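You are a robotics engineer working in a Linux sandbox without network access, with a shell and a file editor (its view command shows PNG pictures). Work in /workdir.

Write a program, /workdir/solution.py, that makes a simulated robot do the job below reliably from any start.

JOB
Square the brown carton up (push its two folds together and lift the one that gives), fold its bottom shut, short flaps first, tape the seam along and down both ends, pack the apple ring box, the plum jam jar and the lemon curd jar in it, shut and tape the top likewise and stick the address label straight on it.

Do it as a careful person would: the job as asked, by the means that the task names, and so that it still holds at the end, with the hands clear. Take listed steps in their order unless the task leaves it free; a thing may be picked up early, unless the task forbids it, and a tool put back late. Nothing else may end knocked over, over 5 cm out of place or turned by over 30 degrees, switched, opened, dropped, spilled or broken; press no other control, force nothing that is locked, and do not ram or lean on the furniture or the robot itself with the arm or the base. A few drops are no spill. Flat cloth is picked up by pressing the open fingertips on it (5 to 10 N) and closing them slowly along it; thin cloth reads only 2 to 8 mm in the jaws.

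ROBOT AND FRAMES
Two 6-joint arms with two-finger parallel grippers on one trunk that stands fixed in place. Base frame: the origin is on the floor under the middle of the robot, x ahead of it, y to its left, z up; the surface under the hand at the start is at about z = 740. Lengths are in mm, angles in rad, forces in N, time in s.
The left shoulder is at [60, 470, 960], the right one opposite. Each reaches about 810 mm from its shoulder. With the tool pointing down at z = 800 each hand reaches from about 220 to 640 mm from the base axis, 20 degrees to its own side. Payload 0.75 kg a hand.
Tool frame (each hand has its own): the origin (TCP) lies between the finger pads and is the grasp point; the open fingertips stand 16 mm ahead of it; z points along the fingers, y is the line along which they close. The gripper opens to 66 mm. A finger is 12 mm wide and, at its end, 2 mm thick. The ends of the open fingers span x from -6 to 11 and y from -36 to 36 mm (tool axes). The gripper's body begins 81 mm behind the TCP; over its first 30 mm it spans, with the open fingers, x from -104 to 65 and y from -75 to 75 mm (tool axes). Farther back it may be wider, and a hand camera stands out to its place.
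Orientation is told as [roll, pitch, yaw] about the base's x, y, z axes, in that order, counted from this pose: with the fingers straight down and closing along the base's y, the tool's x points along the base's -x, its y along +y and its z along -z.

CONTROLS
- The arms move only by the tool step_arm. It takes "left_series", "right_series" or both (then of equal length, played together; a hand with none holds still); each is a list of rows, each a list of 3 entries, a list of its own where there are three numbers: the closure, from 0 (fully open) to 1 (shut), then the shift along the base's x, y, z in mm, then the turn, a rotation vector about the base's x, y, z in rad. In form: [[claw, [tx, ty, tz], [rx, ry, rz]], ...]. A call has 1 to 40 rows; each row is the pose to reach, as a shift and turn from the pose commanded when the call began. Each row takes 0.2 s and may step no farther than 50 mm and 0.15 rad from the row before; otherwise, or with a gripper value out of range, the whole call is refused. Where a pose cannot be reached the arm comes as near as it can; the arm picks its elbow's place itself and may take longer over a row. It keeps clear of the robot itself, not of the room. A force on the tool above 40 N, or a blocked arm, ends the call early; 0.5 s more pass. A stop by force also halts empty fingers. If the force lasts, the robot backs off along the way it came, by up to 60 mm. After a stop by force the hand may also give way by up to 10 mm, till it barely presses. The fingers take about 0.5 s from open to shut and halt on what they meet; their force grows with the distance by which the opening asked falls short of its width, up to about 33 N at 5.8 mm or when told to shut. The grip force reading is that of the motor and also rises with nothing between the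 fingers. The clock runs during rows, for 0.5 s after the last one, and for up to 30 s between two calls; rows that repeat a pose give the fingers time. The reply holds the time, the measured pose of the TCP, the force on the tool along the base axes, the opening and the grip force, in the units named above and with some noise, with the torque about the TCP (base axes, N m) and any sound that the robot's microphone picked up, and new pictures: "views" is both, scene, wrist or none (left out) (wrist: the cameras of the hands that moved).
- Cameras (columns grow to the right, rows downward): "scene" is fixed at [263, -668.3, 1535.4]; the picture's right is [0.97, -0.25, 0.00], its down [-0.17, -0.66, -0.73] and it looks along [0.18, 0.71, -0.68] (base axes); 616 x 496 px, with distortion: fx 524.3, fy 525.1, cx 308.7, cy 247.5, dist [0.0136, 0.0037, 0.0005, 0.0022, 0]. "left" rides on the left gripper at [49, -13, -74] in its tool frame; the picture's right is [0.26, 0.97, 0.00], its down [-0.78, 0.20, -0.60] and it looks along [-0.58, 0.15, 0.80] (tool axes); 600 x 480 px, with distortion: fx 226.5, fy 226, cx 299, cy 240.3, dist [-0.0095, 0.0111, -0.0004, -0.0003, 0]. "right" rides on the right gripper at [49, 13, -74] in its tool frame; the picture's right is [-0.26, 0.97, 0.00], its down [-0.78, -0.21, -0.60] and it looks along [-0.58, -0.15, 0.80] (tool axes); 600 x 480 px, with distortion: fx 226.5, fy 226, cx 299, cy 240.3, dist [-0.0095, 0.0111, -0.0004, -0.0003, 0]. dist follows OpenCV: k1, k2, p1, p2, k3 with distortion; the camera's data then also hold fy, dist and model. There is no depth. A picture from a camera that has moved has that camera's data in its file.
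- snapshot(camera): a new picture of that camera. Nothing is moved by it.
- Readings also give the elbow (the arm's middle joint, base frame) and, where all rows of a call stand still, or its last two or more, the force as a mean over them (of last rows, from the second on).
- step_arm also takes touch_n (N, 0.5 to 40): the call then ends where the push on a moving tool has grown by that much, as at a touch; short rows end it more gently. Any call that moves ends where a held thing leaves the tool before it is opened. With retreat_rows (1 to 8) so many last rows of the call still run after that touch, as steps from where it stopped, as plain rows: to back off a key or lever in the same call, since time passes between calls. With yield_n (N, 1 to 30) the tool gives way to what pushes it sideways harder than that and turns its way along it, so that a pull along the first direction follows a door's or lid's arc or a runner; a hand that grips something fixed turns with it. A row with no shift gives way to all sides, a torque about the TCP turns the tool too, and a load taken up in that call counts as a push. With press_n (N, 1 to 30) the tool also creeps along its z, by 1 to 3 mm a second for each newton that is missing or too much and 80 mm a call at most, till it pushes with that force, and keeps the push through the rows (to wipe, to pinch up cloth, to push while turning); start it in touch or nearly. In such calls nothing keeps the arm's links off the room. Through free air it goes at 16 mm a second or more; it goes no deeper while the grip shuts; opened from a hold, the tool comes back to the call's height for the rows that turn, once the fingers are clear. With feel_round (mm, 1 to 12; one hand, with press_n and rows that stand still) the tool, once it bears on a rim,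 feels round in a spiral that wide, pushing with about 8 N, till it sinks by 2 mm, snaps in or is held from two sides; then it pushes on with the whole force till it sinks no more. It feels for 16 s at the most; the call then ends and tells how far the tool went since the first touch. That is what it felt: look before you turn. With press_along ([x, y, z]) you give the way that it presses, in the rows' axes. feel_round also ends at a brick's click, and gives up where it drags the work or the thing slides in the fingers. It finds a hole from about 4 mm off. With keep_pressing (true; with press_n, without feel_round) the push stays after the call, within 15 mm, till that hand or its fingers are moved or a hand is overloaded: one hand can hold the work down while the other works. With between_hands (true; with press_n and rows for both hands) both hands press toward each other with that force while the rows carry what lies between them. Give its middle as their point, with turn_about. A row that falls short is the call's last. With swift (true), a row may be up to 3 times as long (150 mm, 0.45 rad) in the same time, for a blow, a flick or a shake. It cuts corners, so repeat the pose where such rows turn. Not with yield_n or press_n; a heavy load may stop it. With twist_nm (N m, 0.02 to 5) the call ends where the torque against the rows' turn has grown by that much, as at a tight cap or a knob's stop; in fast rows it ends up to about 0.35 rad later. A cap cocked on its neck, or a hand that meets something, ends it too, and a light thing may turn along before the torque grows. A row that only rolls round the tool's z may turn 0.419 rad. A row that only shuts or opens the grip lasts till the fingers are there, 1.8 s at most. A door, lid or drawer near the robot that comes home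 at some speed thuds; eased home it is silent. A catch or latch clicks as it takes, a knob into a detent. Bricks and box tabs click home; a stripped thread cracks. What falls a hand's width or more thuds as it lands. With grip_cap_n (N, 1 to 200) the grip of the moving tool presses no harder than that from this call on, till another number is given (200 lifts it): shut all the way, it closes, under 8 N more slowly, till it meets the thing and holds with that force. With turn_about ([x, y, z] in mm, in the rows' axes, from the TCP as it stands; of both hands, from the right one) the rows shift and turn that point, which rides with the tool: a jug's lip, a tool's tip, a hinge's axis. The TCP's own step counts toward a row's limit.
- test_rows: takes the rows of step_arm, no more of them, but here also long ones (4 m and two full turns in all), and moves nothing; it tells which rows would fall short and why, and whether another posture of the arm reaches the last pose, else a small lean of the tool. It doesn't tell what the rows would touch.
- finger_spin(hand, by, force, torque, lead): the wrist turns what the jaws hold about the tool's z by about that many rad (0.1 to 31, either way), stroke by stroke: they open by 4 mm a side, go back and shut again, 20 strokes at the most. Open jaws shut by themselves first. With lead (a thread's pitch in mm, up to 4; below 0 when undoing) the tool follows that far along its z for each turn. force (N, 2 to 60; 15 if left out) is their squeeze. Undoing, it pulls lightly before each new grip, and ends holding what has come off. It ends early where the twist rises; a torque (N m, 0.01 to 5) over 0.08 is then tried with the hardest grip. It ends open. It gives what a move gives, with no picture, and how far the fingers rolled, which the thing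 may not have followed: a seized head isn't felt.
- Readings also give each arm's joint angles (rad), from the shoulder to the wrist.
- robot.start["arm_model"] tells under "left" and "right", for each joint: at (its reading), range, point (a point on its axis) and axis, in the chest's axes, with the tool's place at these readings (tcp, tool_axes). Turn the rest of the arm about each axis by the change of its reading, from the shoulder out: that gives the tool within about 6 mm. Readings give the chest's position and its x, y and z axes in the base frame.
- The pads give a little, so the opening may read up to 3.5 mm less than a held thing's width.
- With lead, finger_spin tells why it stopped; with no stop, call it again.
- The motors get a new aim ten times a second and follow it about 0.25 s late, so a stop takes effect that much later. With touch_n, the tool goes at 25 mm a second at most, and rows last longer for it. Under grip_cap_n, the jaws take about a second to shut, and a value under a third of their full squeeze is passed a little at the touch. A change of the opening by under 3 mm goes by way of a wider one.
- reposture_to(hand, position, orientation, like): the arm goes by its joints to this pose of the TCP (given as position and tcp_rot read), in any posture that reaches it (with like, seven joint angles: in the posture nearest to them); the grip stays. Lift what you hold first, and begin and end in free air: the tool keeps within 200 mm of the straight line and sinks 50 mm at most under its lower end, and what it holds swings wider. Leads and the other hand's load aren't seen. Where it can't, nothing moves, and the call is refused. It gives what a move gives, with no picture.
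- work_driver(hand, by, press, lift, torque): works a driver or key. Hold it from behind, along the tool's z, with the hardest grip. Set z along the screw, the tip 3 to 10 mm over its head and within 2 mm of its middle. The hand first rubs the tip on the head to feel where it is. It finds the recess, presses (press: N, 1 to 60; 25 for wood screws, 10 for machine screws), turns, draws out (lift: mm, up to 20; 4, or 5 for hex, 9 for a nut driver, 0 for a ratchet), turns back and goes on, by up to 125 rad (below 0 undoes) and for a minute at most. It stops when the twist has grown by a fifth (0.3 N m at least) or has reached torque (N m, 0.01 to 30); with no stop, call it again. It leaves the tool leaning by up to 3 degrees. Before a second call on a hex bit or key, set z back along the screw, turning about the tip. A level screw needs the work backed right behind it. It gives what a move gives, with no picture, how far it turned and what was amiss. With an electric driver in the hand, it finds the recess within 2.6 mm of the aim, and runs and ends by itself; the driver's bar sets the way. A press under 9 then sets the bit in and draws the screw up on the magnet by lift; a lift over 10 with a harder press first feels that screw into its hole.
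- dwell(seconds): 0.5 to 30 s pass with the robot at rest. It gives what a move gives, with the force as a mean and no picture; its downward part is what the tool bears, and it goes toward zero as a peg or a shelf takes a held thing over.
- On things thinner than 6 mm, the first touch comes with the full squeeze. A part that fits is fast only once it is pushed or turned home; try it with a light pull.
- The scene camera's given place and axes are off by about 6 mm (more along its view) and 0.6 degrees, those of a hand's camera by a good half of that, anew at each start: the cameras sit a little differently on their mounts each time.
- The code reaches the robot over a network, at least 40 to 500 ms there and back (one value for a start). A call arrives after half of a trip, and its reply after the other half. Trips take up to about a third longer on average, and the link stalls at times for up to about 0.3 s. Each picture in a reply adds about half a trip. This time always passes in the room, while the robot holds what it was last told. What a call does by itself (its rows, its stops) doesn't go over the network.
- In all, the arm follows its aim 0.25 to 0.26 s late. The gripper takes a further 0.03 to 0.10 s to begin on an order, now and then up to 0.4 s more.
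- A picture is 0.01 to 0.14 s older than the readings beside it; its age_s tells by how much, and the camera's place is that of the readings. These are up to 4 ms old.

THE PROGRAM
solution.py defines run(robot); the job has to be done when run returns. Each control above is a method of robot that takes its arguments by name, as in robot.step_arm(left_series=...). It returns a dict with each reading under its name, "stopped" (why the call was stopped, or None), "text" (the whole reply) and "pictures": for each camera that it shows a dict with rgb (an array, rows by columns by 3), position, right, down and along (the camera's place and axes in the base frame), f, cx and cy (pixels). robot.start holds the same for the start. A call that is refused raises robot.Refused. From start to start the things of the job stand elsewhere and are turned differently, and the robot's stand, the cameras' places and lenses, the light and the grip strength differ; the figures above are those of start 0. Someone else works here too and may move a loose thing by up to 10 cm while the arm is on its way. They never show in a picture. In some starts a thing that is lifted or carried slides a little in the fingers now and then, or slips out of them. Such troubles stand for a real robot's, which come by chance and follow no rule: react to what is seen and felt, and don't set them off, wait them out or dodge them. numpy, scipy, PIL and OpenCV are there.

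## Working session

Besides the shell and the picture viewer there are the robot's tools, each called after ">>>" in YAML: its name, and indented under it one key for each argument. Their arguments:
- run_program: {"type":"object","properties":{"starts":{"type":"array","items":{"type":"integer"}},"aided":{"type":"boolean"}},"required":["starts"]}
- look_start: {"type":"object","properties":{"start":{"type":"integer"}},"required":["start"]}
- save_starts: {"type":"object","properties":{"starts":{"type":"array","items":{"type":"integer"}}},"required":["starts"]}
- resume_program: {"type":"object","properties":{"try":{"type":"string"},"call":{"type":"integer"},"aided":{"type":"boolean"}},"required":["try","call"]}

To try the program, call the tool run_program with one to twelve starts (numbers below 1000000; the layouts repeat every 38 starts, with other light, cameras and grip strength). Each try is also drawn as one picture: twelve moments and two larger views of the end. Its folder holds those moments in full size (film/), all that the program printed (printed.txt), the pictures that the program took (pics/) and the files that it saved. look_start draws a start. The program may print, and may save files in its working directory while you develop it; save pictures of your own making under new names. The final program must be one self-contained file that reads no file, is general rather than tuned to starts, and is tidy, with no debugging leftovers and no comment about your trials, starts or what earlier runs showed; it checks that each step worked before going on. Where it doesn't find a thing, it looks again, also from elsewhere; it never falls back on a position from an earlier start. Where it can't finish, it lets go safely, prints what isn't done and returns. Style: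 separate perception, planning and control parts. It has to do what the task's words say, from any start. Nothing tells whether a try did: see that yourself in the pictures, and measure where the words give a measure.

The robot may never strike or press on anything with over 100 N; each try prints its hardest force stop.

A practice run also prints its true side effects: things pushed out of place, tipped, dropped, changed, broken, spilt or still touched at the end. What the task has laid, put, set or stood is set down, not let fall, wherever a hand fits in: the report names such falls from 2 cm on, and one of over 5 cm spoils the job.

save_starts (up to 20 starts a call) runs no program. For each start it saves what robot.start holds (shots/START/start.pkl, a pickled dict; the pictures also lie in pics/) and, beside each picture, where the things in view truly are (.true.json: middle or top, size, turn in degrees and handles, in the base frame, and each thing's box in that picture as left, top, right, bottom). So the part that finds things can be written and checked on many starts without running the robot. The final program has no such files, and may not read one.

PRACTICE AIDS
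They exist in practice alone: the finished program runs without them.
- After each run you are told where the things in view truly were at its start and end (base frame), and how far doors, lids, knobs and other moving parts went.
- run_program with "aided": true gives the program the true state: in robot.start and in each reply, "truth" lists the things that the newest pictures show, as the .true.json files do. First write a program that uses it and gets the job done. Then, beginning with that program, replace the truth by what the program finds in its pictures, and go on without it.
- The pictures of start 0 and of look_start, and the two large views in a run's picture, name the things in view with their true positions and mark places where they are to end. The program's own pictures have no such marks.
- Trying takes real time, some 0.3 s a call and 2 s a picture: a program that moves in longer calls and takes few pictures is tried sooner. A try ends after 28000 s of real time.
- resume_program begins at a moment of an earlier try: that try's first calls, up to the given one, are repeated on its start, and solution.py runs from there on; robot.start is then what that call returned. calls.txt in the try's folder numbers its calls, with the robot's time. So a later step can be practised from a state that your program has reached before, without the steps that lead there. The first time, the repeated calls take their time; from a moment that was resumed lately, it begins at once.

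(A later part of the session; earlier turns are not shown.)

>>> run_program:
  starts: [187,188,194,195,196,197,198,199,200,201,202,203]

```text
start 187: the program ran to its end; ended at 1351 s after 734 calls; force stops 0; side effects: none; picture: runs/085_start187/film.png
truly, at the start (base frame, mm): brown carton middle [472.0, -98.0, 744.0], turned -83.0 degrees; apple ring box middle [656.0, 109.0, 772.0], turned -88.0 degrees; brown carton inside top [430.0, -103.0, 825.0], turned -83.0 degrees; plum jam jar middle [412.0, 213.0, 775.0], turned 96.0 degrees; lemon curd jar middle [453.0, 112.0, 775.0], turned -170.0 degrees; address label middle [531.0, 257.0, 815.0], turned -92.0 degrees; brown carton left bottom flap middle [385.0, -83.0, 750.0], turned to 0.0 degrees (shut 90.0, open 0.0); brown carton front bottom flap middle [384.0, -108.0, 744.0], turned to 0.0 degrees (shut 90.0, open 0.0); brown carton back bottom flap middle [403.0, -267.0, 753.0], turned to 0.0 degrees (shut 90.0, open 0.0); brown carton left wall middle [469.0, -73.0, 750.0], turned to 2.0 degrees (shut 90.0, open 0.0); brown carton right bottom flap middle [410.0, -291.0, 747.0], turned to -0.0 degrees (shut 90.0, open 0.0); label feeder middle [557.0, 256.0, 777.0], turned -92.0 degrees; brown carton back wall middle [491.0, -256.0, 753.0], turned to 178.0 degrees (shut 90.0, open 0.0); brown carton right wall middle [495.0, -281.0, 747.0], turned to 2.0 degrees (shut 90.0, open 0.0); brown carton left top flap middle [553.0, -62.0, 750.0], turned to 0.0 degrees (shut 90.0, open 0.0); brown carton front top flap middle [560.0, -87.0, 744.0], turned to 0.0 degrees (shut 90.0, open 0.0)
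truly, at the end (base frame, mm): brown carton middle [478.0, 19.0, 792.0], turned -30.0 degrees; address label middle [457.0, -17.0, 842.0], turned -120.0 degrees; brown carton back top flap middle [421.0, -90.0, 840.0], turned to 89.8 degrees (shut 90.0, open 0.0); brown carton back wall middle [400.0, -125.0, 792.0], turned to 92.4 degrees (shut 90.0, open 0.0); brown carton left top flap middle [383.0, -18.0, 836.0], turned to 89.9 degrees (shut 90.0, open 0.0); brown carton left wall middle [347.0, 1.0, 792.0], turned to 87.6 degrees (shut 90.0, open 0.0); brown carton front top flap middle [457.0, -16.0, 840.0], turned to 90.2 degrees (shut 90.0, open 0.0); brown carton right top flap middle [495.0, -88.0, 836.0], turned to 89.9 degrees (shut 90.0, open 0.0)
truly, parts that move: brown carton left bottom flap turns from 90 (shut) to 0 (open) degrees: 0 at the start, 0 to 110.2 on the way, 89.7 at the end; brown carton front bottom flap turns from 90 (shut) to 0 (open) degrees: 0 at the start, -0.2 to 90.3 on the way, 90 at the end; brown carton back bottom flap turns from 90 (shut) to 0 (open) degrees: 0 at the start, -5.9 to 90.3 on the way, 90 at the end; brown carton left wall turns from 90 (shut) to 0 (open) degrees: 2 at the start, 2 to 135 on the way, 87.6 at the end; brown carton right bottom flap turns from 90 (shut) to 0 (open) degrees: -0 at the start, -0 to 108.8 on the way, 89.7 at the end; brown carton back wall turns from 90 (shut) to 0 (open) degrees: 178 at the start, 45 to 178 on the way, 92.4 at the end; brown carton right wall turns from 90 (shut) to 0 (open) degrees: 2 at the start, 2 to 135 on the way, 87.6 at the end; brown carton left top flap turns from 90 (shut) to 0 (open) degrees: 0 at the start, 0 to 106.3 on the way, 89.9 at the end
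The carton is packed, taped and labelled.

start 188: the program ran to its end; ended at 638 s after 284 calls; force stops 2, the hardest at 42 N; side effects: pc gun on the floor; picture: runs/085_start188/film.png
truly, at the start (base frame, mm): brown carton middle [404.0, -86.0, 744.0], turned -82.0 degrees; apple ring box middle [492.0, 197.0, 771.0], turned -78.0 degrees; brown carton inside top [363.0, -92.0, 825.0], turned -82.0 degrees; plum jam jar middle [371.0, 258.0, 775.0], turned -71.0 degrees; lemon curd jar middle [632.0, 130.0, 775.0], turned -108.0 degrees; address label middle [625.0, 253.0, 815.0], turned -92.0 degrees; brown carton left bottom flap middle [317.0, -73.0, 750.0], turned to 0.0 degrees (shut 90.0, open 0.0); brown carton left wall middle [401.0, -61.0, 750.0], turned to 2.0 degrees (shut 90.0, open 0.0); brown carton front bottom flap middle [316.0, -98.0, 744.0], turned to 0.0 degrees (shut 90.0, open 0.0); brown carton left top flap middle [485.0, -50.0, 750.0], turned to 0.0 degrees (shut 90.0, open 0.0); brown carton front top flap middle [492.0, -74.0, 744.0], turned to 0.0 degrees (shut 90.0, open 0.0); brown carton back bottom flap middle [338.0, -257.0, 753.0], turned to 0.0 degrees (shut 90.0, open 0.0); brown carton back wall middle [426.0, -245.0, 753.0], turned to 178.0 degrees (shut 90.0, open 0.0); brown carton right bottom flap middle [346.0, -281.0, 747.0], turned to -0.0 degrees (shut 90.0, open 0.0); brown carton right wall middle [430.0, -270.0, 747.0], turned to 2.0 degrees (shut 90.0, open 0.0); brown carton back top flap middle [514.0, -233.0, 753.0], turned to 0.0 degrees (shut 90.0, open 0.0)
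truly, at the end (base frame, mm): brown carton middle [412.0, -48.0, 871.0], turned 158.0 degrees; apple ring box middle [492.0, 197.0, 771.0], turned -78.0 degrees; brown carton inside top [381.0, -124.0, 913.0], turned 158.0 degrees; plum jam jar middle [371.0, 258.0, 775.0], turned -71.0 degrees; lemon curd jar middle [632.0, 130.0, 775.0], turned -108.0 degrees; address label middle [625.0, 253.0, 815.0], turned -92.0 degrees; brown carton back bottom flap middle [357.0, -167.0, 944.0], turned to 52.9 degrees (shut 90.0, open 0.0); brown carton right bottom flap middle [317.0, -99.0, 916.0], turned to 88.8 degrees (shut 90.0, open 0.0); brown carton right wall middle [280.0, -82.0, 871.0], turned to 87.8 degrees (shut 90.0, open 0.0); brown carton back wall middle [345.0, -198.0, 871.0], turned to 92.2 degrees (shut 90.0, open 0.0); brown carton front bottom flap middle [400.0, -78.0, 944.0], turned to 53.0 degrees (shut 90.0, open 0.0); brown carton right top flap middle [280.0, -82.0, 786.0], turned to 0.3 degrees (shut 90.0, open 0.0); brown carton left bottom flap middle [440.0, -147.0, 916.0], turned to 88.8 degrees (shut 90.0, open 0.0); brown carton back top flap middle [345.0, -196.0, 782.0], turned to 1.5 degrees (shut 90.0, open 0.0); brown carton left wall middle [477.0, -163.0, 871.0], turned to 87.8 degrees (shut 90.0, open 0.0); brown carton front top flap middle [412.0, -49.0, 782.0], turned to 0.9 degrees (shut 90.0, open 0.0)
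truly, parts that move: brown carton left bottom flap turns from 90 (shut) to 0 (open) degrees: 0 at the start, 0 to 111.8 on the way, 88.8 at the end; brown carton left wall turns from 90 (shut) to 0 (open) degrees: 2 at the start, 2 to 135 on the way, 87.8 at the end; brown carton front bottom flap turns from 90 (shut) to 0 (open) degrees: 0 at the start, -0.2 to 90.3 on the way, 53 at the end; brown carton left top flap turns from 90 (shut) to 0 (open) degrees: 0 at the start, 0 to 0 on the way, 0 at the end; brown carton front top flap turns from 90 (shut) to 0 (open) degrees: 0 at the start, -1.2 to 9.9 on the way, 0.9 at the end; brown carton back bottom flap turns from 90 (shut) to 0 (open) degrees: 0 at the start, -2.5 to 90.3 on the way, 52.9 at the end; brown carton back wall turns from 90 (shut) to 0 (open) degrees: 178 at the start, 45 to 178 on the way, 92.2 at the end; brown carton right bottom flap turns from 90 (shut) to 0 (open) degrees: -0 at the start, -0 to 104.7 on the way, 88.8 at the end
Stopped: stopped in row 2 (right hand): the force on the tool passed its limit at 40 N (the readings are from after the stop); the commanded pose is now the measured one. Not done: tape the bottom, lay the carton down, stand the carton upright, pack the goods, fold the top shut, tape the top, stick the label on.

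start 194: the program ran to its end; ended at 1015 s after 529 calls; force stops 0; side effects: none; picture: runs/085_start194/film.png
truly, at the start (base frame, mm): brown carton middle [372.0, -158.0, 744.0], turned -92.0 degrees; apple ring box middle [427.0, 75.0, 771.0], turned -90.0 degrees; brown carton inside top [330.0, -156.0, 825.0], turned -92.0 degrees; plum jam jar middle [311.0, 55.0, 775.0], turned 74.0 degrees; lemon curd jar middle [345.0, 197.0, 775.0], turned 156.0 degrees; address label middle [587.0, 181.0, 815.0], turned -113.0 degrees; brown carton left bottom flap middle [288.0, -130.0, 750.0], turned to 0.0 degrees (shut 90.0, open 0.0); brown carton left wall middle [373.0, -133.0, 750.0], turned to 2.0 degrees (shut 90.0, open 0.0); brown carton front bottom flap middle [284.0, -155.0, 744.0], turned to 0.0 degrees (shut 90.0, open 0.0); brown carton left top flap middle [458.0, -136.0, 750.0], turned to 0.0 degrees (shut 90.0, open 0.0); brown carton front top flap middle [461.0, -161.0, 744.0], turned to 0.0 degrees (shut 90.0, open 0.0); brown carton back bottom flap middle [278.0, -314.0, 753.0], turned to 0.0 degrees (shut 90.0, open 0.0); brown carton back wall middle [367.0, -318.0, 753.0], turned to 178.0 degrees (shut 90.0, open 0.0); brown carton back top flap middle [455.0, -321.0, 753.0], turned to 0.0 degrees (shut 90.0, open 0.0); label feeder middle [611.0, 171.0, 777.0], turned -113.0 degrees
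truly, at the end (base frame, mm): brown carton middle [449.0, 9.0, 792.0], turned -23.0 degrees; plum jam jar middle [474.0, -51.0, 784.0], turned 76.0 degrees; lemon curd jar middle [446.0, -122.0, 784.0], turned -19.0 degrees; address label middle [587.0, 181.0, 815.0], turned -113.0 degrees; brown carton back top flap middle [391.0, -145.0, 881.0], turned to -1.3 degrees (shut 90.0, open 0.0); brown carton left top flap middle [360.0, -41.0, 837.0], turned to 88.2 degrees (shut 90.0, open 0.0); brown carton back wall middle [391.0, -144.0, 792.0], turned to 92.3 degrees (shut 90.0, open 0.0); brown carton left wall middle [322.0, -26.0, 792.0], turned to 87.7 degrees (shut 90.0, open 0.0); brown carton front top flap middle [442.0, -8.0, 876.0], turned to 26.9 degrees (shut 90.0, open 0.0); brown carton right top flap middle [481.0, -95.0, 843.0], turned to 79.9 degrees (shut 90.0, open 0.0); brown carton right bottom flap middle [481.0, -95.0, 747.0], turned to 89.7 degrees (shut 90.0, open 0.0)
truly, parts that move: brown carton left bottom flap turns from 90 (shut) to 0 (open) degrees: 0 at the start, 0 to 110.6 on the way, 89.7 at the end; brown carton left wall turns from 90 (shut) to 0 (open) degrees: 2 at the start, 2 to 135 on the way, 87.7 at the end; brown carton front bottom flap turns from 90 (shut) to 0 (open) degrees: 0 at the start, 0 to 90.3 on the way, 90 at the end; brown carton left top flap turns from 90 (shut) to 0 (open) degrees: 0 at the start, 0 to 106.7 on the way, 88.2 at the end; brown carton front top flap turns from 90 (shut) to 0 (open) degrees: 0 at the start, -0.8 to 57.9 on the way, 26.9 at the end; brown carton back bottom flap turns from 90 (shut) to 0 (open) degrees: 0 at the start, -2.1 to 90.3 on the way, 90 at the end; brown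 carton back wall turns from 90 (shut) to 0 (open) degrees: 178 at the start, 45 to 178 on the way, 92.3 at the end; brown carton back top flap turns from 90 (shut) to 0 (open) degrees: 0 at the start, -1.3 to 3.1 on the way, -1.3 at the end
Stopped: the left flap does not fold. Not done: fold the top shut, tape the top, stick the label on.

start 195: the program ran to its end; ended at 1542 s after 720 calls; force stops 0; side effects: none; picture: runs/085_start195/film.png
truly, at the start (base frame, mm): brown carton middle [371.0, -62.0, 744.0], turned -96.0 degrees; apple ring box middle [516.0, 167.0, 771.0], turned -13.0 degrees; brown carton inside top [330.0, -58.0, 825.0], turned -96.0 degrees; plum jam jar middle [309.0, 331.0, 775.0], turned 65.0 degrees; lemon curd jar middle [416.0, 266.0, 775.0], turned 127.0 degrees; address label middle [591.0, 298.0, 815.0], turned -96.0 degrees; brown carton left bottom flap middle [290.0, -28.0, 750.0], turned to 0.0 degrees (shut 90.0, open 0.0); brown carton front bottom flap middle [283.0, -53.0, 744.0], turned to 0.0 degrees (shut 90.0, open 0.0); brown carton left wall middle [374.0, -37.0, 750.0], turned to 2.0 degrees (shut 90.0, open 0.0); brown carton back bottom flap middle [266.0, -211.0, 753.0], turned to 0.0 degrees (shut 90.0, open 0.0); brown carton left top flap middle [459.0, -46.0, 750.0], turned to 0.0 degrees (shut 90.0, open 0.0); brown carton back wall middle [354.0, -221.0, 753.0], turned to 178.0 degrees (shut 90.0, open 0.0); brown carton front top flap middle [460.0, -72.0, 744.0], turned to 0.0 degrees (shut 90.0, open 0.0); label feeder middle [617.0, 295.0, 777.0], turned -96.0 degrees; brown carton right bottom flap middle [267.0, -237.0, 747.0], turned to -0.0 degrees (shut 90.0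, open 0.0); brown carton right wall middle [351.0, -246.0, 747.0], turned to 2.0 degrees (shut 90.0, open 0.0)
truly, at the end (base frame, mm): brown carton middle [480.0, 15.0, 792.0], turned -31.0 degrees; address label middle [459.0, -19.0, 842.0], turned -120.0 degrees; brown carton back top flap middle [420.0, -92.0, 840.0], turned to 89.7 degrees (shut 90.0, open 0.0); brown carton back wall middle [399.0, -127.0, 792.0], turned to 91.4 degrees (shut 90.0, open 0.0); brown carton left top flap middle [383.0, -22.0, 836.0], turned to 89.9 degrees (shut 90.0, open 0.0); brown carton left wall middle [348.0, -2.0, 792.0], turned to 88.6 degrees (shut 90.0, open 0.0); brown carton front top flap middle [459.0, -20.0, 840.0], turned to 90.2 degrees (shut 90.0, open 0.0); brown carton right top flap middle [496.0, -91.0, 836.0], turned to 89.9 degrees (shut 90.0, open 0.0)
truly, parts that move: brown carton left bottom flap turns from 90 (shut) to 0 (open) degrees: 0 at the start, 0 to 112.2 on the way, 89.7 at the end; brown carton front bottom flap turns from 90 (shut) to 0 (open) degrees: 0 at the start, -0.8 to 90.3 on the way, 90 at the end; brown carton left wall turns from 90 (shut) to 0 (open) degrees: 2 at the start, 2 to 135 on the way, 88.6 at the end; brown carton back bottom flap turns from 90 (shut) to 0 (open) degrees: 0 at the start, -2 to 90.3 on the way, 90 at the end; brown carton left top flap turns from 90 (shut) to 0 (open) degrees: 0 at the start, 0 to 106.3 on the way, 89.9 at the end; brown carton back wall turns from 90 (shut) to 0 (open) degrees: 178 at the start, 45 to 178 on the way, 91.4 at the end; brown carton front top flap turns from 90 (shut) to 0 (open) degrees: 0 at the start, -1.3 to 90.3 on the way, 90.2 at the end; brown carton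 right bottom flap turns from 90 (shut) to 0 (open) degrees: -0 at the start, -0 to 122.2 on the way, 89.7 at the end
The carton is packed, taped and labelled.

start 196: the program ran to its end; ended at 1569 s after 824 calls; force stops 0; side effects: none; picture: runs/085_start196/film.png
truly, at the start (base frame, mm): brown carton middle [344.0, -178.0, 744.0], turned -73.0 degrees; apple ring box middle [543.0, 11.0, 772.0], turned -41.0 degrees; brown carton inside top [303.0, -190.0, 825.0], turned -73.0 degrees; plum jam jar middle [342.0, 42.0, 775.0], turned 159.0 degrees; lemon curd jar middle [334.0, 175.0, 775.0], turned 177.0 degrees; address label middle [472.0, 145.0, 815.0], turned -92.0 degrees; brown carton left wall middle [336.0, -154.0, 750.0], turned to 2.0 degrees (shut 90.0, open 0.0); brown carton left top flap middle [417.0, -129.0, 750.0], turned to 0.0 degrees (shut 90.0, open 0.0); brown carton front top flap middle [429.0, -152.0, 744.0], turned to 0.0 degrees (shut 90.0, open 0.0); brown carton left bottom flap middle [255.0, -179.0, 750.0], turned to 0.0 degrees (shut 90.0, open 0.0); brown carton front bottom flap middle [259.0, -204.0, 744.0], turned to 0.0 degrees (shut 90.0, open 0.0); brown carton back wall middle [390.0, -331.0, 753.0], turned to 178.0 degrees (shut 90.0, open 0.0); brown carton back top flap middle [475.0, -305.0, 753.0], turned to 0.0 degrees (shut 90.0, open 0.0); brown carton back bottom flap middle [305.0, -357.0, 753.0], turned to 0.0 degrees (shut 90.0, open 0.0); brown carton right wall middle [398.0, -355.0, 747.0], turned to 2.0 degrees (shut 90.0, open 0.0); label feeder middle [498.0, 144.0, 777.0], turned -92.0 degrees
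truly, at the end (base frame, mm): brown carton middle [468.0, 22.0, 792.0], turned -30.0 degrees; address label middle [449.0, -14.0, 842.0], turned -119.0 degrees; brown carton back top flap middle [412.0, -87.0, 840.0], turned to 89.9 degrees (shut 90.0, open 0.0); brown carton back wall middle [391.0, -122.0, 792.0], turned to 92.3 degrees (shut 90.0, open 0.0); brown carton left top flap middle [373.0, -15.0, 836.0], turned to 89.9 degrees (shut 90.0, open 0.0); brown carton left wall middle [337.0, 4.0, 792.0], turned to 87.7 degrees (shut 90.0, open 0.0); brown carton front top flap middle [447.0, -13.0, 840.0], turned to 90.2 degrees (shut 90.0, open 0.0); brown carton right top flap middle [486.0, -84.0, 836.0], turned to 89.9 degrees (shut 90.0, open 0.0); brown carton back bottom flap middle [412.0, -87.0, 744.0], turned to 90.0 degrees (shut 90.0, open 0.0); label feeder middle [498.0, 144.0, 777.0], turned -92.0 degrees; brown carton right wall middle [522.0, -104.0, 792.0], turned to 87.7 degrees (shut 90.0, open 0.0)
truly, parts that move: brown carton left wall turns from 90 (shut) to 0 (open) degrees: 2 at the start, 2 to 135 on the way, 87.7 at the end; brown carton left top flap turns from 90 (shut) to 0 (open) degrees: 0 at the start, 0 to 104.9 on the way, 89.9 at the end; brown carton front top flap turns from 90 (shut) to 0 (open) degrees: 0 at the start, -5.3 to 90.3 on the way, 90.2 at the end; brown carton left bottom flap turns from 90 (shut) to 0 (open) degrees: 0 at the start, 0 to 109.7 on the way, 89.7 at the end; brown carton front bottom flap turns from 90 (shut) to 0 (open) degrees: 0 at the start, -0.1 to 90.3 on the way, 90.1 at the end; brown carton back wall turns from 90 (shut) to 0 (open) degrees: 178 at the start, 45 to 178 on the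 way, 92.3 at the end; brown carton back top flap turns from 90 (shut) to 0 (open) degrees: 0 at the start, -1.4 to 90.3 on the way, 89.9 at the end; brown carton back bottom flap turns from 90 (shut) to 0 (open) degrees: 0 at the start, -5.9 to 90.3 on the way, 90 at the end
The carton is packed, taped and labelled.

start 197: the program ran to its end; ended at 500 s after 246 calls; force stops 0; side effects: none; picture: runs/085_start197/film.png
truly, at the start (base frame, mm): brown carton middle [403.0, -236.0, 744.0], turned -76.0 degrees; apple ring box middle [372.0, -45.0, 771.0], turned -176.0 degrees; brown carton inside top [362.0, -246.0, 825.0], turned -76.0 degrees; plum jam jar middle [436.0, 156.0, 775.0], turned -167.0 degrees; lemon curd jar middle [328.0, 61.0, 775.0], turned 164.0 degrees; address label middle [554.0, 100.0, 815.0], turned -87.0 degrees; brown carton left bottom flap middle [314.0, -232.0, 750.0], turned to 0.0 degrees (shut 90.0, open 0.0); brown carton left wall middle [397.0, -211.0, 750.0], turned to 2.0 degrees (shut 90.0, open 0.0); brown carton front bottom flap middle [317.0, -257.0, 744.0], turned to 0.0 degrees (shut 90.0, open 0.0); brown carton left top flap middle [479.0, -191.0, 750.0], turned to 0.0 degrees (shut 90.0, open 0.0); brown carton front top flap middle [489.0, -215.0, 744.0], turned to 0.0 degrees (shut 90.0, open 0.0); label feeder middle [580.0, 102.0, 777.0], turned -87.0 degrees; brown carton back bottom flap middle [355.0, -412.0, 753.0], turned to 0.0 degrees (shut 90.0, open 0.0); brown carton back wall middle [441.0, -391.0, 753.0], turned to 178.0 degrees (shut 90.0, open 0.0); brown carton right bottom flap middle [364.0, -436.0, 747.0], turned to -0.0 degrees (shut 90.0, open 0.0);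 brown carton right wall middle [447.0, -416.0, 747.0], turned to 2.0 degrees (shut 90.0, open 0.0)
truly, at the end (base frame, mm): brown carton middle [399.0, -62.0, 869.0], turned 167.0 degrees; apple ring box middle [327.0, 138.0, 771.0], turned -179.0 degrees; plum jam jar middle [436.0, 156.0, 775.0], turned -167.0 degrees; lemon curd jar middle [328.0, 61.0, 775.0], turned 164.0 degrees; address label middle [554.0, 100.0, 815.0], turned -87.0 degrees; brown carton back bottom flap middle [356.0, -220.0, 960.0], turned to -1.2 degrees (shut 90.0, open 0.0); brown carton right bottom flap middle [312.0, -127.0, 922.0], turned to 79.5 degrees (shut 90.0, open 0.0); brown carton right wall middle [274.0, -117.0, 870.0], turned to 87.6 degrees (shut 90.0, open 0.0); brown carton back wall middle [356.0, -220.0, 871.0], turned to 92.4 degrees (shut 90.0, open 0.0); brown carton front bottom flap middle [396.0, -79.0, 954.0], turned to 26.3 degrees (shut 90.0, open 0.0); brown carton right top flap middle [274.0, -118.0, 785.0], turned to 0.2 degrees (shut 90.0, open 0.0); brown carton left bottom flap middle [443.0, -154.0, 915.0], turned to 88.3 degrees (shut 90.0, open 0.0); brown carton back top flap middle [356.0, -220.0, 782.0], turned to 1.3 degrees (shut 90.0, open 0.0); brown carton left wall middle [482.0, -166.0, 870.0], turned to 87.6 degrees (shut 90.0, open 0.0); brown carton front top flap middle [399.0, -62.0, 780.0], turned to -1.2 degrees (shut 90.0, open 0.0); brown carton left top flap middle [481.0, -167.0, 785.0], turned to 0.0 degrees (shut 90.0, open 0.0)
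truly, parts that move: brown carton left bottom flap turns from 90 (shut) to 0 (open) degrees: 0 at the start, 0 to 109.6 on the way, 88.3 at the end; brown carton left wall turns from 90 (shut) to 0 (open) degrees: 2 at the start, 2 to 135 on the way, 87.6 at the end; brown carton front bottom flap turns from 90 (shut) to 0 (open) degrees: 0 at the start, -0.1 to 56.8 on the way, 26.3 at the end; brown carton left top flap turns from 90 (shut) to 0 (open) degrees: 0 at the start, 0 to 0 on the way, 0 at the end; brown carton front top flap turns from 90 (shut) to 0 (open) degrees: 0 at the start, -5.9 to 2.1 on the way, -1.2 at the end; brown carton back bottom flap turns from 90 (shut) to 0 (open) degrees: 0 at the start, -6 to 0 on the way, -1.2 at the end; brown carton back wall turns from 90 (shut) to 0 (open) degrees: 178 at the start, 45 to 178 on the way, 92.4 at the end; brown carton right bottom flap turns from 90 (shut) to 0 (open) degrees: -0 at the start, -0 to 107.2 on the way, 79.5 at the end
Stopped: the left flap does not fold. Not done: fold the bottom shut, tape the bottom, lay the carton down, stand the carton upright, pack the goods, fold the top shut, tape the top, stick the label on.

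start 198: the program ran to its end; ended at 1616 s after 802 calls; force stops 0; side effects: none; picture: runs/085_start198/film.png
truly, at the start (base frame, mm): brown carton middle [507.0, -126.0, 744.0], turned -107.0 degrees; apple ring box middle [399.0, 90.0, 771.0], turned 47.0 degrees; brown carton inside top [467.0, -114.0, 825.0], turned -107.0 degrees; plum jam jar middle [368.0, 217.0, 775.0], turned -157.0 degrees; lemon curd jar middle [288.0, 28.0, 776.0], turned -69.0 degrees; address label middle [559.0, 118.0, 815.0], turned -82.0 degrees; brown carton back bottom flap middle [376.0, -253.0, 753.0], turned to 0.0 degrees (shut 90.0, open 0.0); brown carton back wall middle [461.0, -279.0, 753.0], turned to 178.0 degrees (shut 90.0, open 0.0); brown carton front bottom flap middle [422.0, -100.0, 744.0], turned to 0.0 degrees (shut 90.0, open 0.0); brown carton left bottom flap middle [433.0, -77.0, 750.0], turned to 0.0 degrees (shut 90.0, open 0.0); brown carton left wall middle [514.0, -102.0, 750.0], turned to 2.0 degrees (shut 90.0, open 0.0); brown carton back top flap middle [546.0, -304.0, 753.0], turned to 0.0 degrees (shut 90.0, open 0.0); brown carton front top flap middle [592.0, -151.0, 744.0], turned to 0.0 degrees (shut 90.0, open 0.0); brown carton left top flap middle [596.0, -126.0, 750.0], turned to 0.0 degrees (shut 90.0, open 0.0); label feeder middle [585.0, 122.0, 777.0], turned -82.0 degrees; blue tape gun middle [453.0, -519.0, 769.0], turned 17.0 degrees
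truly, at the end (base frame, mm): brown carton middle [470.0, 21.0, 792.0], turned -31.0 degrees; address label middle [448.0, -15.0, 842.0], turned -121.0 degrees; brown carton back top flap middle [412.0, -88.0, 840.0], turned to 89.8 degrees (shut 90.0, open 0.0); brown carton back wall middle [391.0, -122.0, 792.0], turned to 92.3 degrees (shut 90.0, open 0.0); brown carton left top flap middle [375.0, -15.0, 836.0], turned to 89.9 degrees (shut 90.0, open 0.0); brown carton left wall middle [339.0, 5.0, 792.0], turned to 87.7 degrees (shut 90.0, open 0.0); brown carton front top flap middle [449.0, -14.0, 840.0], turned to 90.2 degrees (shut 90.0, open 0.0); brown carton right top flap middle [486.0, -86.0, 836.0], turned to 89.9 degrees (shut 90.0, open 0.0)
truly, parts that move: brown carton back bottom flap turns from 90 (shut) to 0 (open) degrees: 0 at the start, -2.9 to 90.3 on the way, 90 at the end; brown carton back wall turns from 90 (shut) to 0 (open) degrees: 178 at the start, 45 to 178 on the way, 92.3 at the end; brown carton front bottom flap turns from 90 (shut) to 0 (open) degrees: 0 at the start, 0 to 90.3 on the way, 90 at the end; brown carton left bottom flap turns from 90 (shut) to 0 (open) degrees: 0 at the start, 0 to 109.9 on the way, 89.7 at the end; brown carton left wall turns from 90 (shut) to 0 (open) degrees: 2 at the start, 2 to 135 on the way, 87.7 at the end; brown carton back top flap turns from 90 (shut) to 0 (open) degrees: 0 at the start, -1.5 to 90.3 on the way, 89.8 at the end; brown carton front top flap turns from 90 (shut) to 0 (open) degrees: 0 at the start, -0.9 to 90.3 on the way, 90.2 at the end; brown carton left top flap turns from 90 (shut) to 0 (open) degrees: 0 at the start, 0 to 106.4 on the way, 89.9 at the end
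The carton is packed, taped and labelled.

start 199: the program ran to its end; ended at 1366 s after 704 calls; force stops 0; side effects: none; picture: runs/085_start199/film.png
truly, at the start (base frame, mm): brown carton middle [417.0, -84.0, 744.0], turned -101.0 degrees; apple ring box middle [557.0, 87.0, 772.0], turned 116.0 degrees; brown carton inside top [376.0, -76.0, 825.0], turned -101.0 degrees; plum jam jar middle [413.0, 192.0, 775.0], turned -169.0 degrees; lemon curd jar middle [307.0, 194.0, 775.0], turned 69.0 degrees; address label middle [536.0, 234.0, 815.0], turned -96.0 degrees; brown carton left bottom flap middle [339.0, -43.0, 750.0], turned to 0.0 degrees (shut 90.0, open 0.0); brown carton front bottom flap middle [330.0, -67.0, 744.0], turned to 0.0 degrees (shut 90.0, open 0.0); brown carton left wall middle [422.0, -60.0, 750.0], turned to 2.0 degrees (shut 90.0, open 0.0); label feeder middle [562.0, 231.0, 777.0], turned -96.0 degrees; brown carton back bottom flap middle [300.0, -224.0, 753.0], turned to 0.0 degrees (shut 90.0, open 0.0); brown carton back wall middle [387.0, -241.0, 753.0], turned to 178.0 degrees (shut 90.0, open 0.0); brown carton left top flap middle [506.0, -76.0, 750.0], turned to 0.0 degrees (shut 90.0, open 0.0); brown carton front top flap middle [505.0, -101.0, 744.0], turned to 0.0 degrees (shut 90.0, open 0.0); brown carton right bottom flap middle [299.0, -249.0, 747.0], turned to -0.0 degrees (shut 90.0, open 0.0); brown carton right wall middle [382.0, -266.0, 747.0], turned to 2.0 degrees (shut 90.0, open 0.0)
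truly, at the end (base frame, mm): brown carton middle [476.0, 15.0, 792.0], turned -31.0 degrees; address label middle [460.0, -21.0, 842.0], turned -121.0 degrees; brown carton back top flap middle [418.0, -94.0, 840.0], turned to 89.7 degrees (shut 90.0, open 0.0); brown carton back wall middle [397.0, -129.0, 792.0], turned to 92.4 degrees (shut 90.0, open 0.0); brown carton left top flap middle [381.0, -21.0, 836.0], turned to 89.9 degrees (shut 90.0, open 0.0); brown carton left wall middle [345.0, -2.0, 792.0], turned to 87.6 degrees (shut 90.0, open 0.0); brown carton front top flap middle [455.0, -20.0, 840.0], turned to 90.2 degrees (shut 90.0, open 0.0); brown carton right top flap middle [493.0, -92.0, 836.0], turned to 89.9 degrees (shut 90.0, open 0.0)
truly, parts that move: brown carton left bottom flap turns from 90 (shut) to 0 (open) degrees: 0 at the start, 0 to 109.3 on the way, 89.7 at the end; brown carton front bottom flap turns from 90 (shut) to 0 (open) degrees: 0 at the start, 0 to 90.3 on the way, 90 at the end; brown carton left wall turns from 90 (shut) to 0 (open) degrees: 2 at the start, 2 to 135 on the way, 87.6 at the end; brown carton back bottom flap turns from 90 (shut) to 0 (open) degrees: 0 at the start, -3.1 to 90.3 on the way, 90 at the end; brown carton back wall turns from 90 (shut) to 0 (open) degrees: 178 at the start, 45 to 178 on the way, 92.4 at the end; brown carton left top flap turns from 90 (shut) to 0 (open) degrees: 0 at the start, 0 to 106.4 on the way, 89.9 at the end; brown carton front top flap turns from 90 (shut) to 0 (open) degrees: 0 at the start, -2.7 to 90.3 on the way, 90.2 at the end; brown carton right bottom flap turns from 90 (shut) to 0 (open) degrees: -0 at the start, -0 to 108.1 on the way, 89.7 at the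 end
The carton is packed, taped and labelled.

start 200: the program ran to its end; ended at 1544 s after 725 calls; force stops 0; side effects: none; picture: runs/085_start200/film.png
truly, at the start (base frame, mm): brown carton middle [379.0, -35.0, 744.0], turned -100.0 degrees; apple ring box middle [358.0, 376.0, 771.0], turned -63.0 degrees; brown carton inside top [338.0, -28.0, 825.0], turned -100.0 degrees; plum jam jar middle [333.0, 234.0, 775.0], turned -9.0 degrees; lemon curd jar middle [422.0, 259.0, 775.0], turned 123.0 degrees; address label middle [594.0, 229.0, 815.0], turned -103.0 degrees; brown carton left wall middle [384.0, -10.0, 750.0], turned to 2.0 degrees (shut 90.0, open 0.0); brown carton left bottom flap middle [300.0, 4.0, 750.0], turned to 0.0 degrees (shut 90.0, open 0.0); brown carton front bottom flap middle [292.0, -20.0, 744.0], turned to 0.0 degrees (shut 90.0, open 0.0); brown carton left top flap middle [467.0, -24.0, 750.0], turned to 0.0 degrees (shut 90.0, open 0.0); brown carton front top flap middle [467.0, -50.0, 744.0], turned to 0.0 degrees (shut 90.0, open 0.0); brown carton back wall middle [353.0, -193.0, 753.0], turned to 178.0 degrees (shut 90.0, open 0.0); brown carton back bottom flap middle [265.0, -178.0, 753.0], turned to 0.0 degrees (shut 90.0, open 0.0); brown carton back top flap middle [441.0, -207.0, 753.0], turned to 0.0 degrees (shut 90.0, open 0.0); label feeder middle [620.0, 223.0, 777.0], turned -103.0 degrees
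truly, at the end (base frame, mm): brown carton middle [469.0, 24.0, 792.0], turned -30.0 degrees; address label middle [452.0, -11.0, 842.0], turned -121.0 degrees; brown carton back top flap middle [412.0, -85.0, 840.0], turned to 89.8 degrees (shut 90.0, open 0.0); brown carton back wall middle [392.0, -120.0, 792.0], turned to 92.3 degrees (shut 90.0, open 0.0); brown carton left top flap middle [374.0, -13.0, 836.0], turned to 89.9 degrees (shut 90.0, open 0.0); brown carton left wall middle [338.0, 6.0, 792.0], turned to 87.7 degrees (shut 90.0, open 0.0); brown carton front top flap middle [448.0, -11.0, 840.0], turned to 90.2 degrees (shut 90.0, open 0.0); brown carton right top flap middle [487.0, -82.0, 836.0], turned to 89.9 degrees (shut 90.0, open 0.0)
truly, parts that move: brown carton left wall turns from 90 (shut) to 0 (open) degrees: 2 at the start, 2 to 135 on the way, 87.7 at the end; brown carton left bottom flap turns from 90 (shut) to 0 (open) degrees: 0 at the start, 0 to 113.4 on the way, 89.7 at the end; brown carton front bottom flap turns from 90 (shut) to 0 (open) degrees: 0 at the start, -0.8 to 90.3 on the way, 90 at the end; brown carton left top flap turns from 90 (shut) to 0 (open) degrees: 0 at the start, 0 to 104.3 on the way, 89.9 at the end; brown carton front top flap turns from 90 (shut) to 0 (open) degrees: 0 at the start, -1.8 to 90.3 on the way, 90.2 at the end; brown carton back wall turns from 90 (shut) to 0 (open) degrees: 178 at the start, 45 to 178 on the way, 92.3 at the end; brown carton back bottom flap turns from 90 (shut) to 0 (open) degrees: 0 at the start, -2.6 to 90.3 on the way, 90 at the end; brown carton back top flap turns from 90 (shut) to 0 (open) degrees: 0 at the start, -1.3 to 90.3 on the way, 89.8 at the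 end
The carton is packed, taped and labelled.

start 201: the program ran to its end; ended at 1424 s after 771 calls; force stops 0; side effects: none; picture: runs/085_start201/film.png
truly, at the start (base frame, mm): brown carton middle [404.0, -132.0, 744.0], turned -78.0 degrees; apple ring box middle [394.0, 123.0, 771.0], turned 89.0 degrees; brown carton inside top [362.0, -141.0, 825.0], turned -78.0 degrees; plum jam jar middle [486.0, 209.0, 775.0], turned -48.0 degrees; lemon curd jar middle [324.0, 212.0, 775.0], turned 2.0 degrees; address label middle [632.0, 125.0, 815.0], turned -57.0 degrees; brown carton left bottom flap middle [315.0, -125.0, 750.0], turned to 0.0 degrees (shut 90.0, open 0.0); brown carton front bottom flap middle [317.0, -150.0, 744.0], turned to 0.0 degrees (shut 90.0, open 0.0); brown carton left wall middle [398.0, -108.0, 750.0], turned to 2.0 degrees (shut 90.0, open 0.0); brown carton back bottom flap middle [350.0, -307.0, 753.0], turned to 0.0 degrees (shut 90.0, open 0.0); label feeder middle [654.0, 139.0, 777.0], turned -57.0 degrees; brown carton left top flap middle [481.0, -90.0, 750.0], turned to 0.0 degrees (shut 90.0, open 0.0); brown carton back wall middle [437.0, -289.0, 753.0], turned to 178.0 degrees (shut 90.0, open 0.0); brown carton front top flap middle [490.0, -114.0, 744.0], turned to 0.0 degrees (shut 90.0, open 0.0); brown carton right bottom flap middle [359.0, -331.0, 747.0], turned to -0.0 degrees (shut 90.0, open 0.0); brown carton right wall middle [442.0, -313.0, 747.0], turned to 2.0 degrees (shut 90.0, open 0.0)
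truly, at the end (base frame, mm): brown carton middle [473.0, 22.0, 792.0], turned -31.0 degrees; address label middle [450.0, -8.0, 842.0], turned -120.0 degrees; brown carton back top flap middle [415.0, -87.0, 840.0], turned to 89.7 degrees (shut 90.0, open 0.0); brown carton back wall middle [394.0, -122.0, 792.0], turned to 92.4 degrees (shut 90.0, open 0.0); brown carton left wall middle [342.0, 5.0, 792.0], turned to 87.6 degrees (shut 90.0, open 0.0); brown carton left top flap middle [377.0, -15.0, 836.0], turned to 89.9 degrees (shut 90.0, open 0.0); brown carton front top flap middle [452.0, -13.0, 840.0], turned to 90.2 degrees (shut 90.0, open 0.0); brown carton right top flap middle [490.0, -85.0, 836.0], turned to 89.9 degrees (shut 90.0, open 0.0)
truly, parts that move: brown carton left bottom flap turns from 90 (shut) to 0 (open) degrees: 0 at the start, 0 to 110.3 on the way, 89.7 at the end; brown carton front bottom flap turns from 90 (shut) to 0 (open) degrees: 0 at the start, -0.4 to 90.3 on the way, 90 at the end; brown carton left wall turns from 90 (shut) to 0 (open) degrees: 2 at the start, 2 to 135 on the way, 87.6 at the end; brown carton back bottom flap turns from 90 (shut) to 0 (open) degrees: 0 at the start, -3.7 to 90.3 on the way, 90 at the end; brown carton left top flap turns from 90 (shut) to 0 (open) degrees: 0 at the start, 0 to 106.6 on the way, 89.9 at the end; brown carton back wall turns from 90 (shut) to 0 (open) degrees: 178 at the start, 45 to 178 on the way, 92.4 at the end; brown carton front top flap turns from 90 (shut) to 0 (open) degrees: 0 at the start, -1.7 to 90.3 on the way, 90.2 at the end; brown carton right bottom flap turns from 90 (shut) to 0 (open) degrees: -0 at the start, -0 to 111.4 on the way, 89.7 at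 the end
The carton is packed, taped and labelled.

start 202: the program ran to its end; ended at 1278 s after 721 calls; force stops 0; side effects: none; picture: runs/085_start202/film.png
truly, at the start (base frame, mm): brown carton middle [404.0, -164.0, 744.0], turned -90.0 degrees; apple ring box middle [468.0, 92.0, 771.0], turned -93.0 degrees; brown carton inside top [362.0, -164.0, 825.0], turned -90.0 degrees; plum jam jar middle [384.0, 46.0, 775.0], turned 112.0 degrees; lemon curd jar middle [364.0, 158.0, 775.0], turned 61.0 degrees; address label middle [615.0, 121.0, 815.0], turned -88.0 degrees; brown carton left bottom flap middle [319.0, -139.0, 750.0], turned to 0.0 degrees (shut 90.0, open 0.0); brown carton left wall middle [404.0, -139.0, 750.0], turned to 2.0 degrees (shut 90.0, open 0.0); brown carton front bottom flap middle [315.0, -164.0, 744.0], turned to 0.0 degrees (shut 90.0, open 0.0); brown carton back wall middle [403.0, -324.0, 753.0], turned to 178.0 degrees (shut 90.0, open 0.0); brown carton back bottom flap middle [314.0, -324.0, 753.0], turned to 0.0 degrees (shut 90.0, open 0.0); brown carton left top flap middle [489.0, -140.0, 750.0], turned to 0.0 degrees (shut 90.0, open 0.0); brown carton right bottom flap middle [318.0, -349.0, 747.0], turned to -0.0 degrees (shut 90.0, open 0.0); brown carton right wall middle [403.0, -350.0, 747.0], turned to 2.0 degrees (shut 90.0, open 0.0); brown carton front top flap middle [493.0, -165.0, 744.0], turned to 0.0 degrees (shut 90.0, open 0.0); brown carton back top flap middle [492.0, -325.0, 753.0], turned to 0.0 degrees (shut 90.0, open 0.0)
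truly, at the end (base frame, mm): brown carton middle [469.0, 20.0, 792.0], turned -29.0 degrees; address label middle [450.0, -16.0, 842.0], turned -121.0 degrees; brown carton back top flap middle [413.0, -89.0, 840.0], turned to 89.9 degrees (shut 90.0, open 0.0); brown carton back wall middle [393.0, -124.0, 792.0], turned to 91.3 degrees (shut 90.0, open 0.0); brown carton left top flap middle [374.0, -19.0, 836.0], turned to 89.9 degrees (shut 90.0, open 0.0); brown carton left wall middle [338.0, 0.0, 792.0], turned to 88.7 degrees (shut 90.0, open 0.0); brown carton front top flap middle [450.0, -15.0, 840.0], turned to 90.2 degrees (shut 90.0, open 0.0); brown carton right top flap middle [489.0, -85.0, 836.0], turned to 89.9 degrees (shut 90.0, open 0.0)
truly, parts that move: brown carton left bottom flap turns from 90 (shut) to 0 (open) degrees: 0 at the start, 0 to 111.2 on the way, 89.7 at the end; brown carton left wall turns from 90 (shut) to 0 (open) degrees: 2 at the start, 2 to 135 on the way, 88.7 at the end; brown carton front bottom flap turns from 90 (shut) to 0 (open) degrees: 0 at the start, 0 to 90.3 on the way, 90 at the end; brown carton back wall turns from 90 (shut) to 0 (open) degrees: 178 at the start, 45 to 178 on the way, 91.3 at the end; brown carton back bottom flap turns from 90 (shut) to 0 (open) degrees: 0 at the start, -1.2 to 90.3 on the way, 90.1 at the end; brown carton left top flap turns from 90 (shut) to 0 (open) degrees: 0 at the start, 0 to 104.7 on the way, 89.9 at the end; brown carton right bottom flap turns from 90 (shut) to 0 (open) degrees: -0 at the start, -0 to 112.5 on the way, 89.7 at the end; brown carton right wall turns from 90 (shut) to 0 (open) degrees: 2 at the start, 2 to 135 on the way, 88.7 at the end
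The carton is packed, taped and labelled.

start 203: the program ran to its end; ended at 1366 s after 758 calls; force stops 0; side effects: none; picture: runs/085_start203/film.png
truly, at the start (base frame, mm): brown carton middle [463.0, -142.0, 744.0], turned -119.0 degrees; apple ring box middle [409.0, 88.0, 771.0], turned -177.0 degrees; brown carton inside top [426.0, -122.0, 825.0], turned -119.0 degrees; plum jam jar middle [569.0, 77.0, 775.0], turned 99.0 degrees; lemon curd jar middle [375.0, 177.0, 775.0], turned 158.0 degrees; address label middle [523.0, 194.0, 815.0], turned -92.0 degrees; label feeder middle [549.0, 193.0, 777.0], turned -92.0 degrees; brown carton left bottom flap middle [401.0, -80.0, 750.0], turned to 0.0 degrees (shut 90.0, open 0.0); brown carton front bottom flap middle [385.0, -100.0, 744.0], turned to 0.0 degrees (shut 90.0, open 0.0); brown carton back bottom flap middle [309.0, -240.0, 753.0], turned to 0.0 degrees (shut 90.0, open 0.0); brown carton left wall middle [475.0, -120.0, 750.0], turned to 2.0 degrees (shut 90.0, open 0.0); brown carton right bottom flap middle [300.0, -264.0, 747.0], turned to -0.0 degrees (shut 90.0, open 0.0); brown carton back wall middle [386.0, -283.0, 753.0], turned to 178.0 degrees (shut 90.0, open 0.0); brown carton left top flap middle [550.0, -161.0, 750.0], turned to 0.0 degrees (shut 90.0, open 0.0); brown carton front top flap middle [541.0, -185.0, 744.0], turned to 0.0 degrees (shut 90.0, open 0.0); brown carton back top flap middle [464.0, -325.0, 753.0], turned to 0.0 degrees (shut 90.0, open 0.0)
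truly, at the end (base frame, mm): brown carton middle [474.0, 19.0, 792.0], turned -31.0 degrees; address label middle [455.0, -16.0, 842.0], turned -121.0 degrees; brown carton back top flap middle [417.0, -90.0, 840.0], turned to 89.9 degrees (shut 90.0, open 0.0); brown carton back wall middle [396.0, -125.0, 792.0], turned to 92.4 degrees (shut 90.0, open 0.0); brown carton left wall middle [343.0, 2.0, 792.0], turned to 87.6 degrees (shut 90.0, open 0.0); brown carton left top flap middle [379.0, -18.0, 836.0], turned to 89.9 degrees (shut 90.0, open 0.0); brown carton front top flap middle [453.0, -16.0, 840.0], turned to 90.2 degrees (shut 90.0, open 0.0); brown carton right top flap middle [491.0, -88.0, 836.0], turned to 89.9 degrees (shut 90.0, open 0.0)
truly, parts that move: brown carton left bottom flap turns from 90 (shut) to 0 (open) degrees: 0 at the start, 0 to 110.5 on the way, 89.7 at the end; brown carton front bottom flap turns from 90 (shut) to 0 (open) degrees: 0 at the start, 0 to 90.3 on the way, 90 at the end; brown carton back bottom flap turns from 90 (shut) to 0 (open) degrees: 0 at the start, -1.9 to 90.3 on the way, 90 at the end; brown carton left wall turns from 90 (shut) to 0 (open) degrees: 2 at the start, 2 to 135 on the way, 87.6 at the end; brown carton right bottom flap turns from 90 (shut) to 0 (open) degrees: -0 at the start, -0 to 108 on the way, 89.7 at the end; brown carton back wall turns from 90 (shut) to 0 (open) degrees: 178 at the start, 45 to 178 on the way, 92.4 at the end; brown carton left top flap turns from 90 (shut) to 0 (open) degrees: 0 at the start, 0 to 106.8 on the way, 89.9 at the end; brown carton front top flap turns from 90 (shut) to 0 (open) degrees: 0 at the start, -1.9 to 90.3 on the way, 90.2 at the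 end
The carton is packed, taped and labelled.
```

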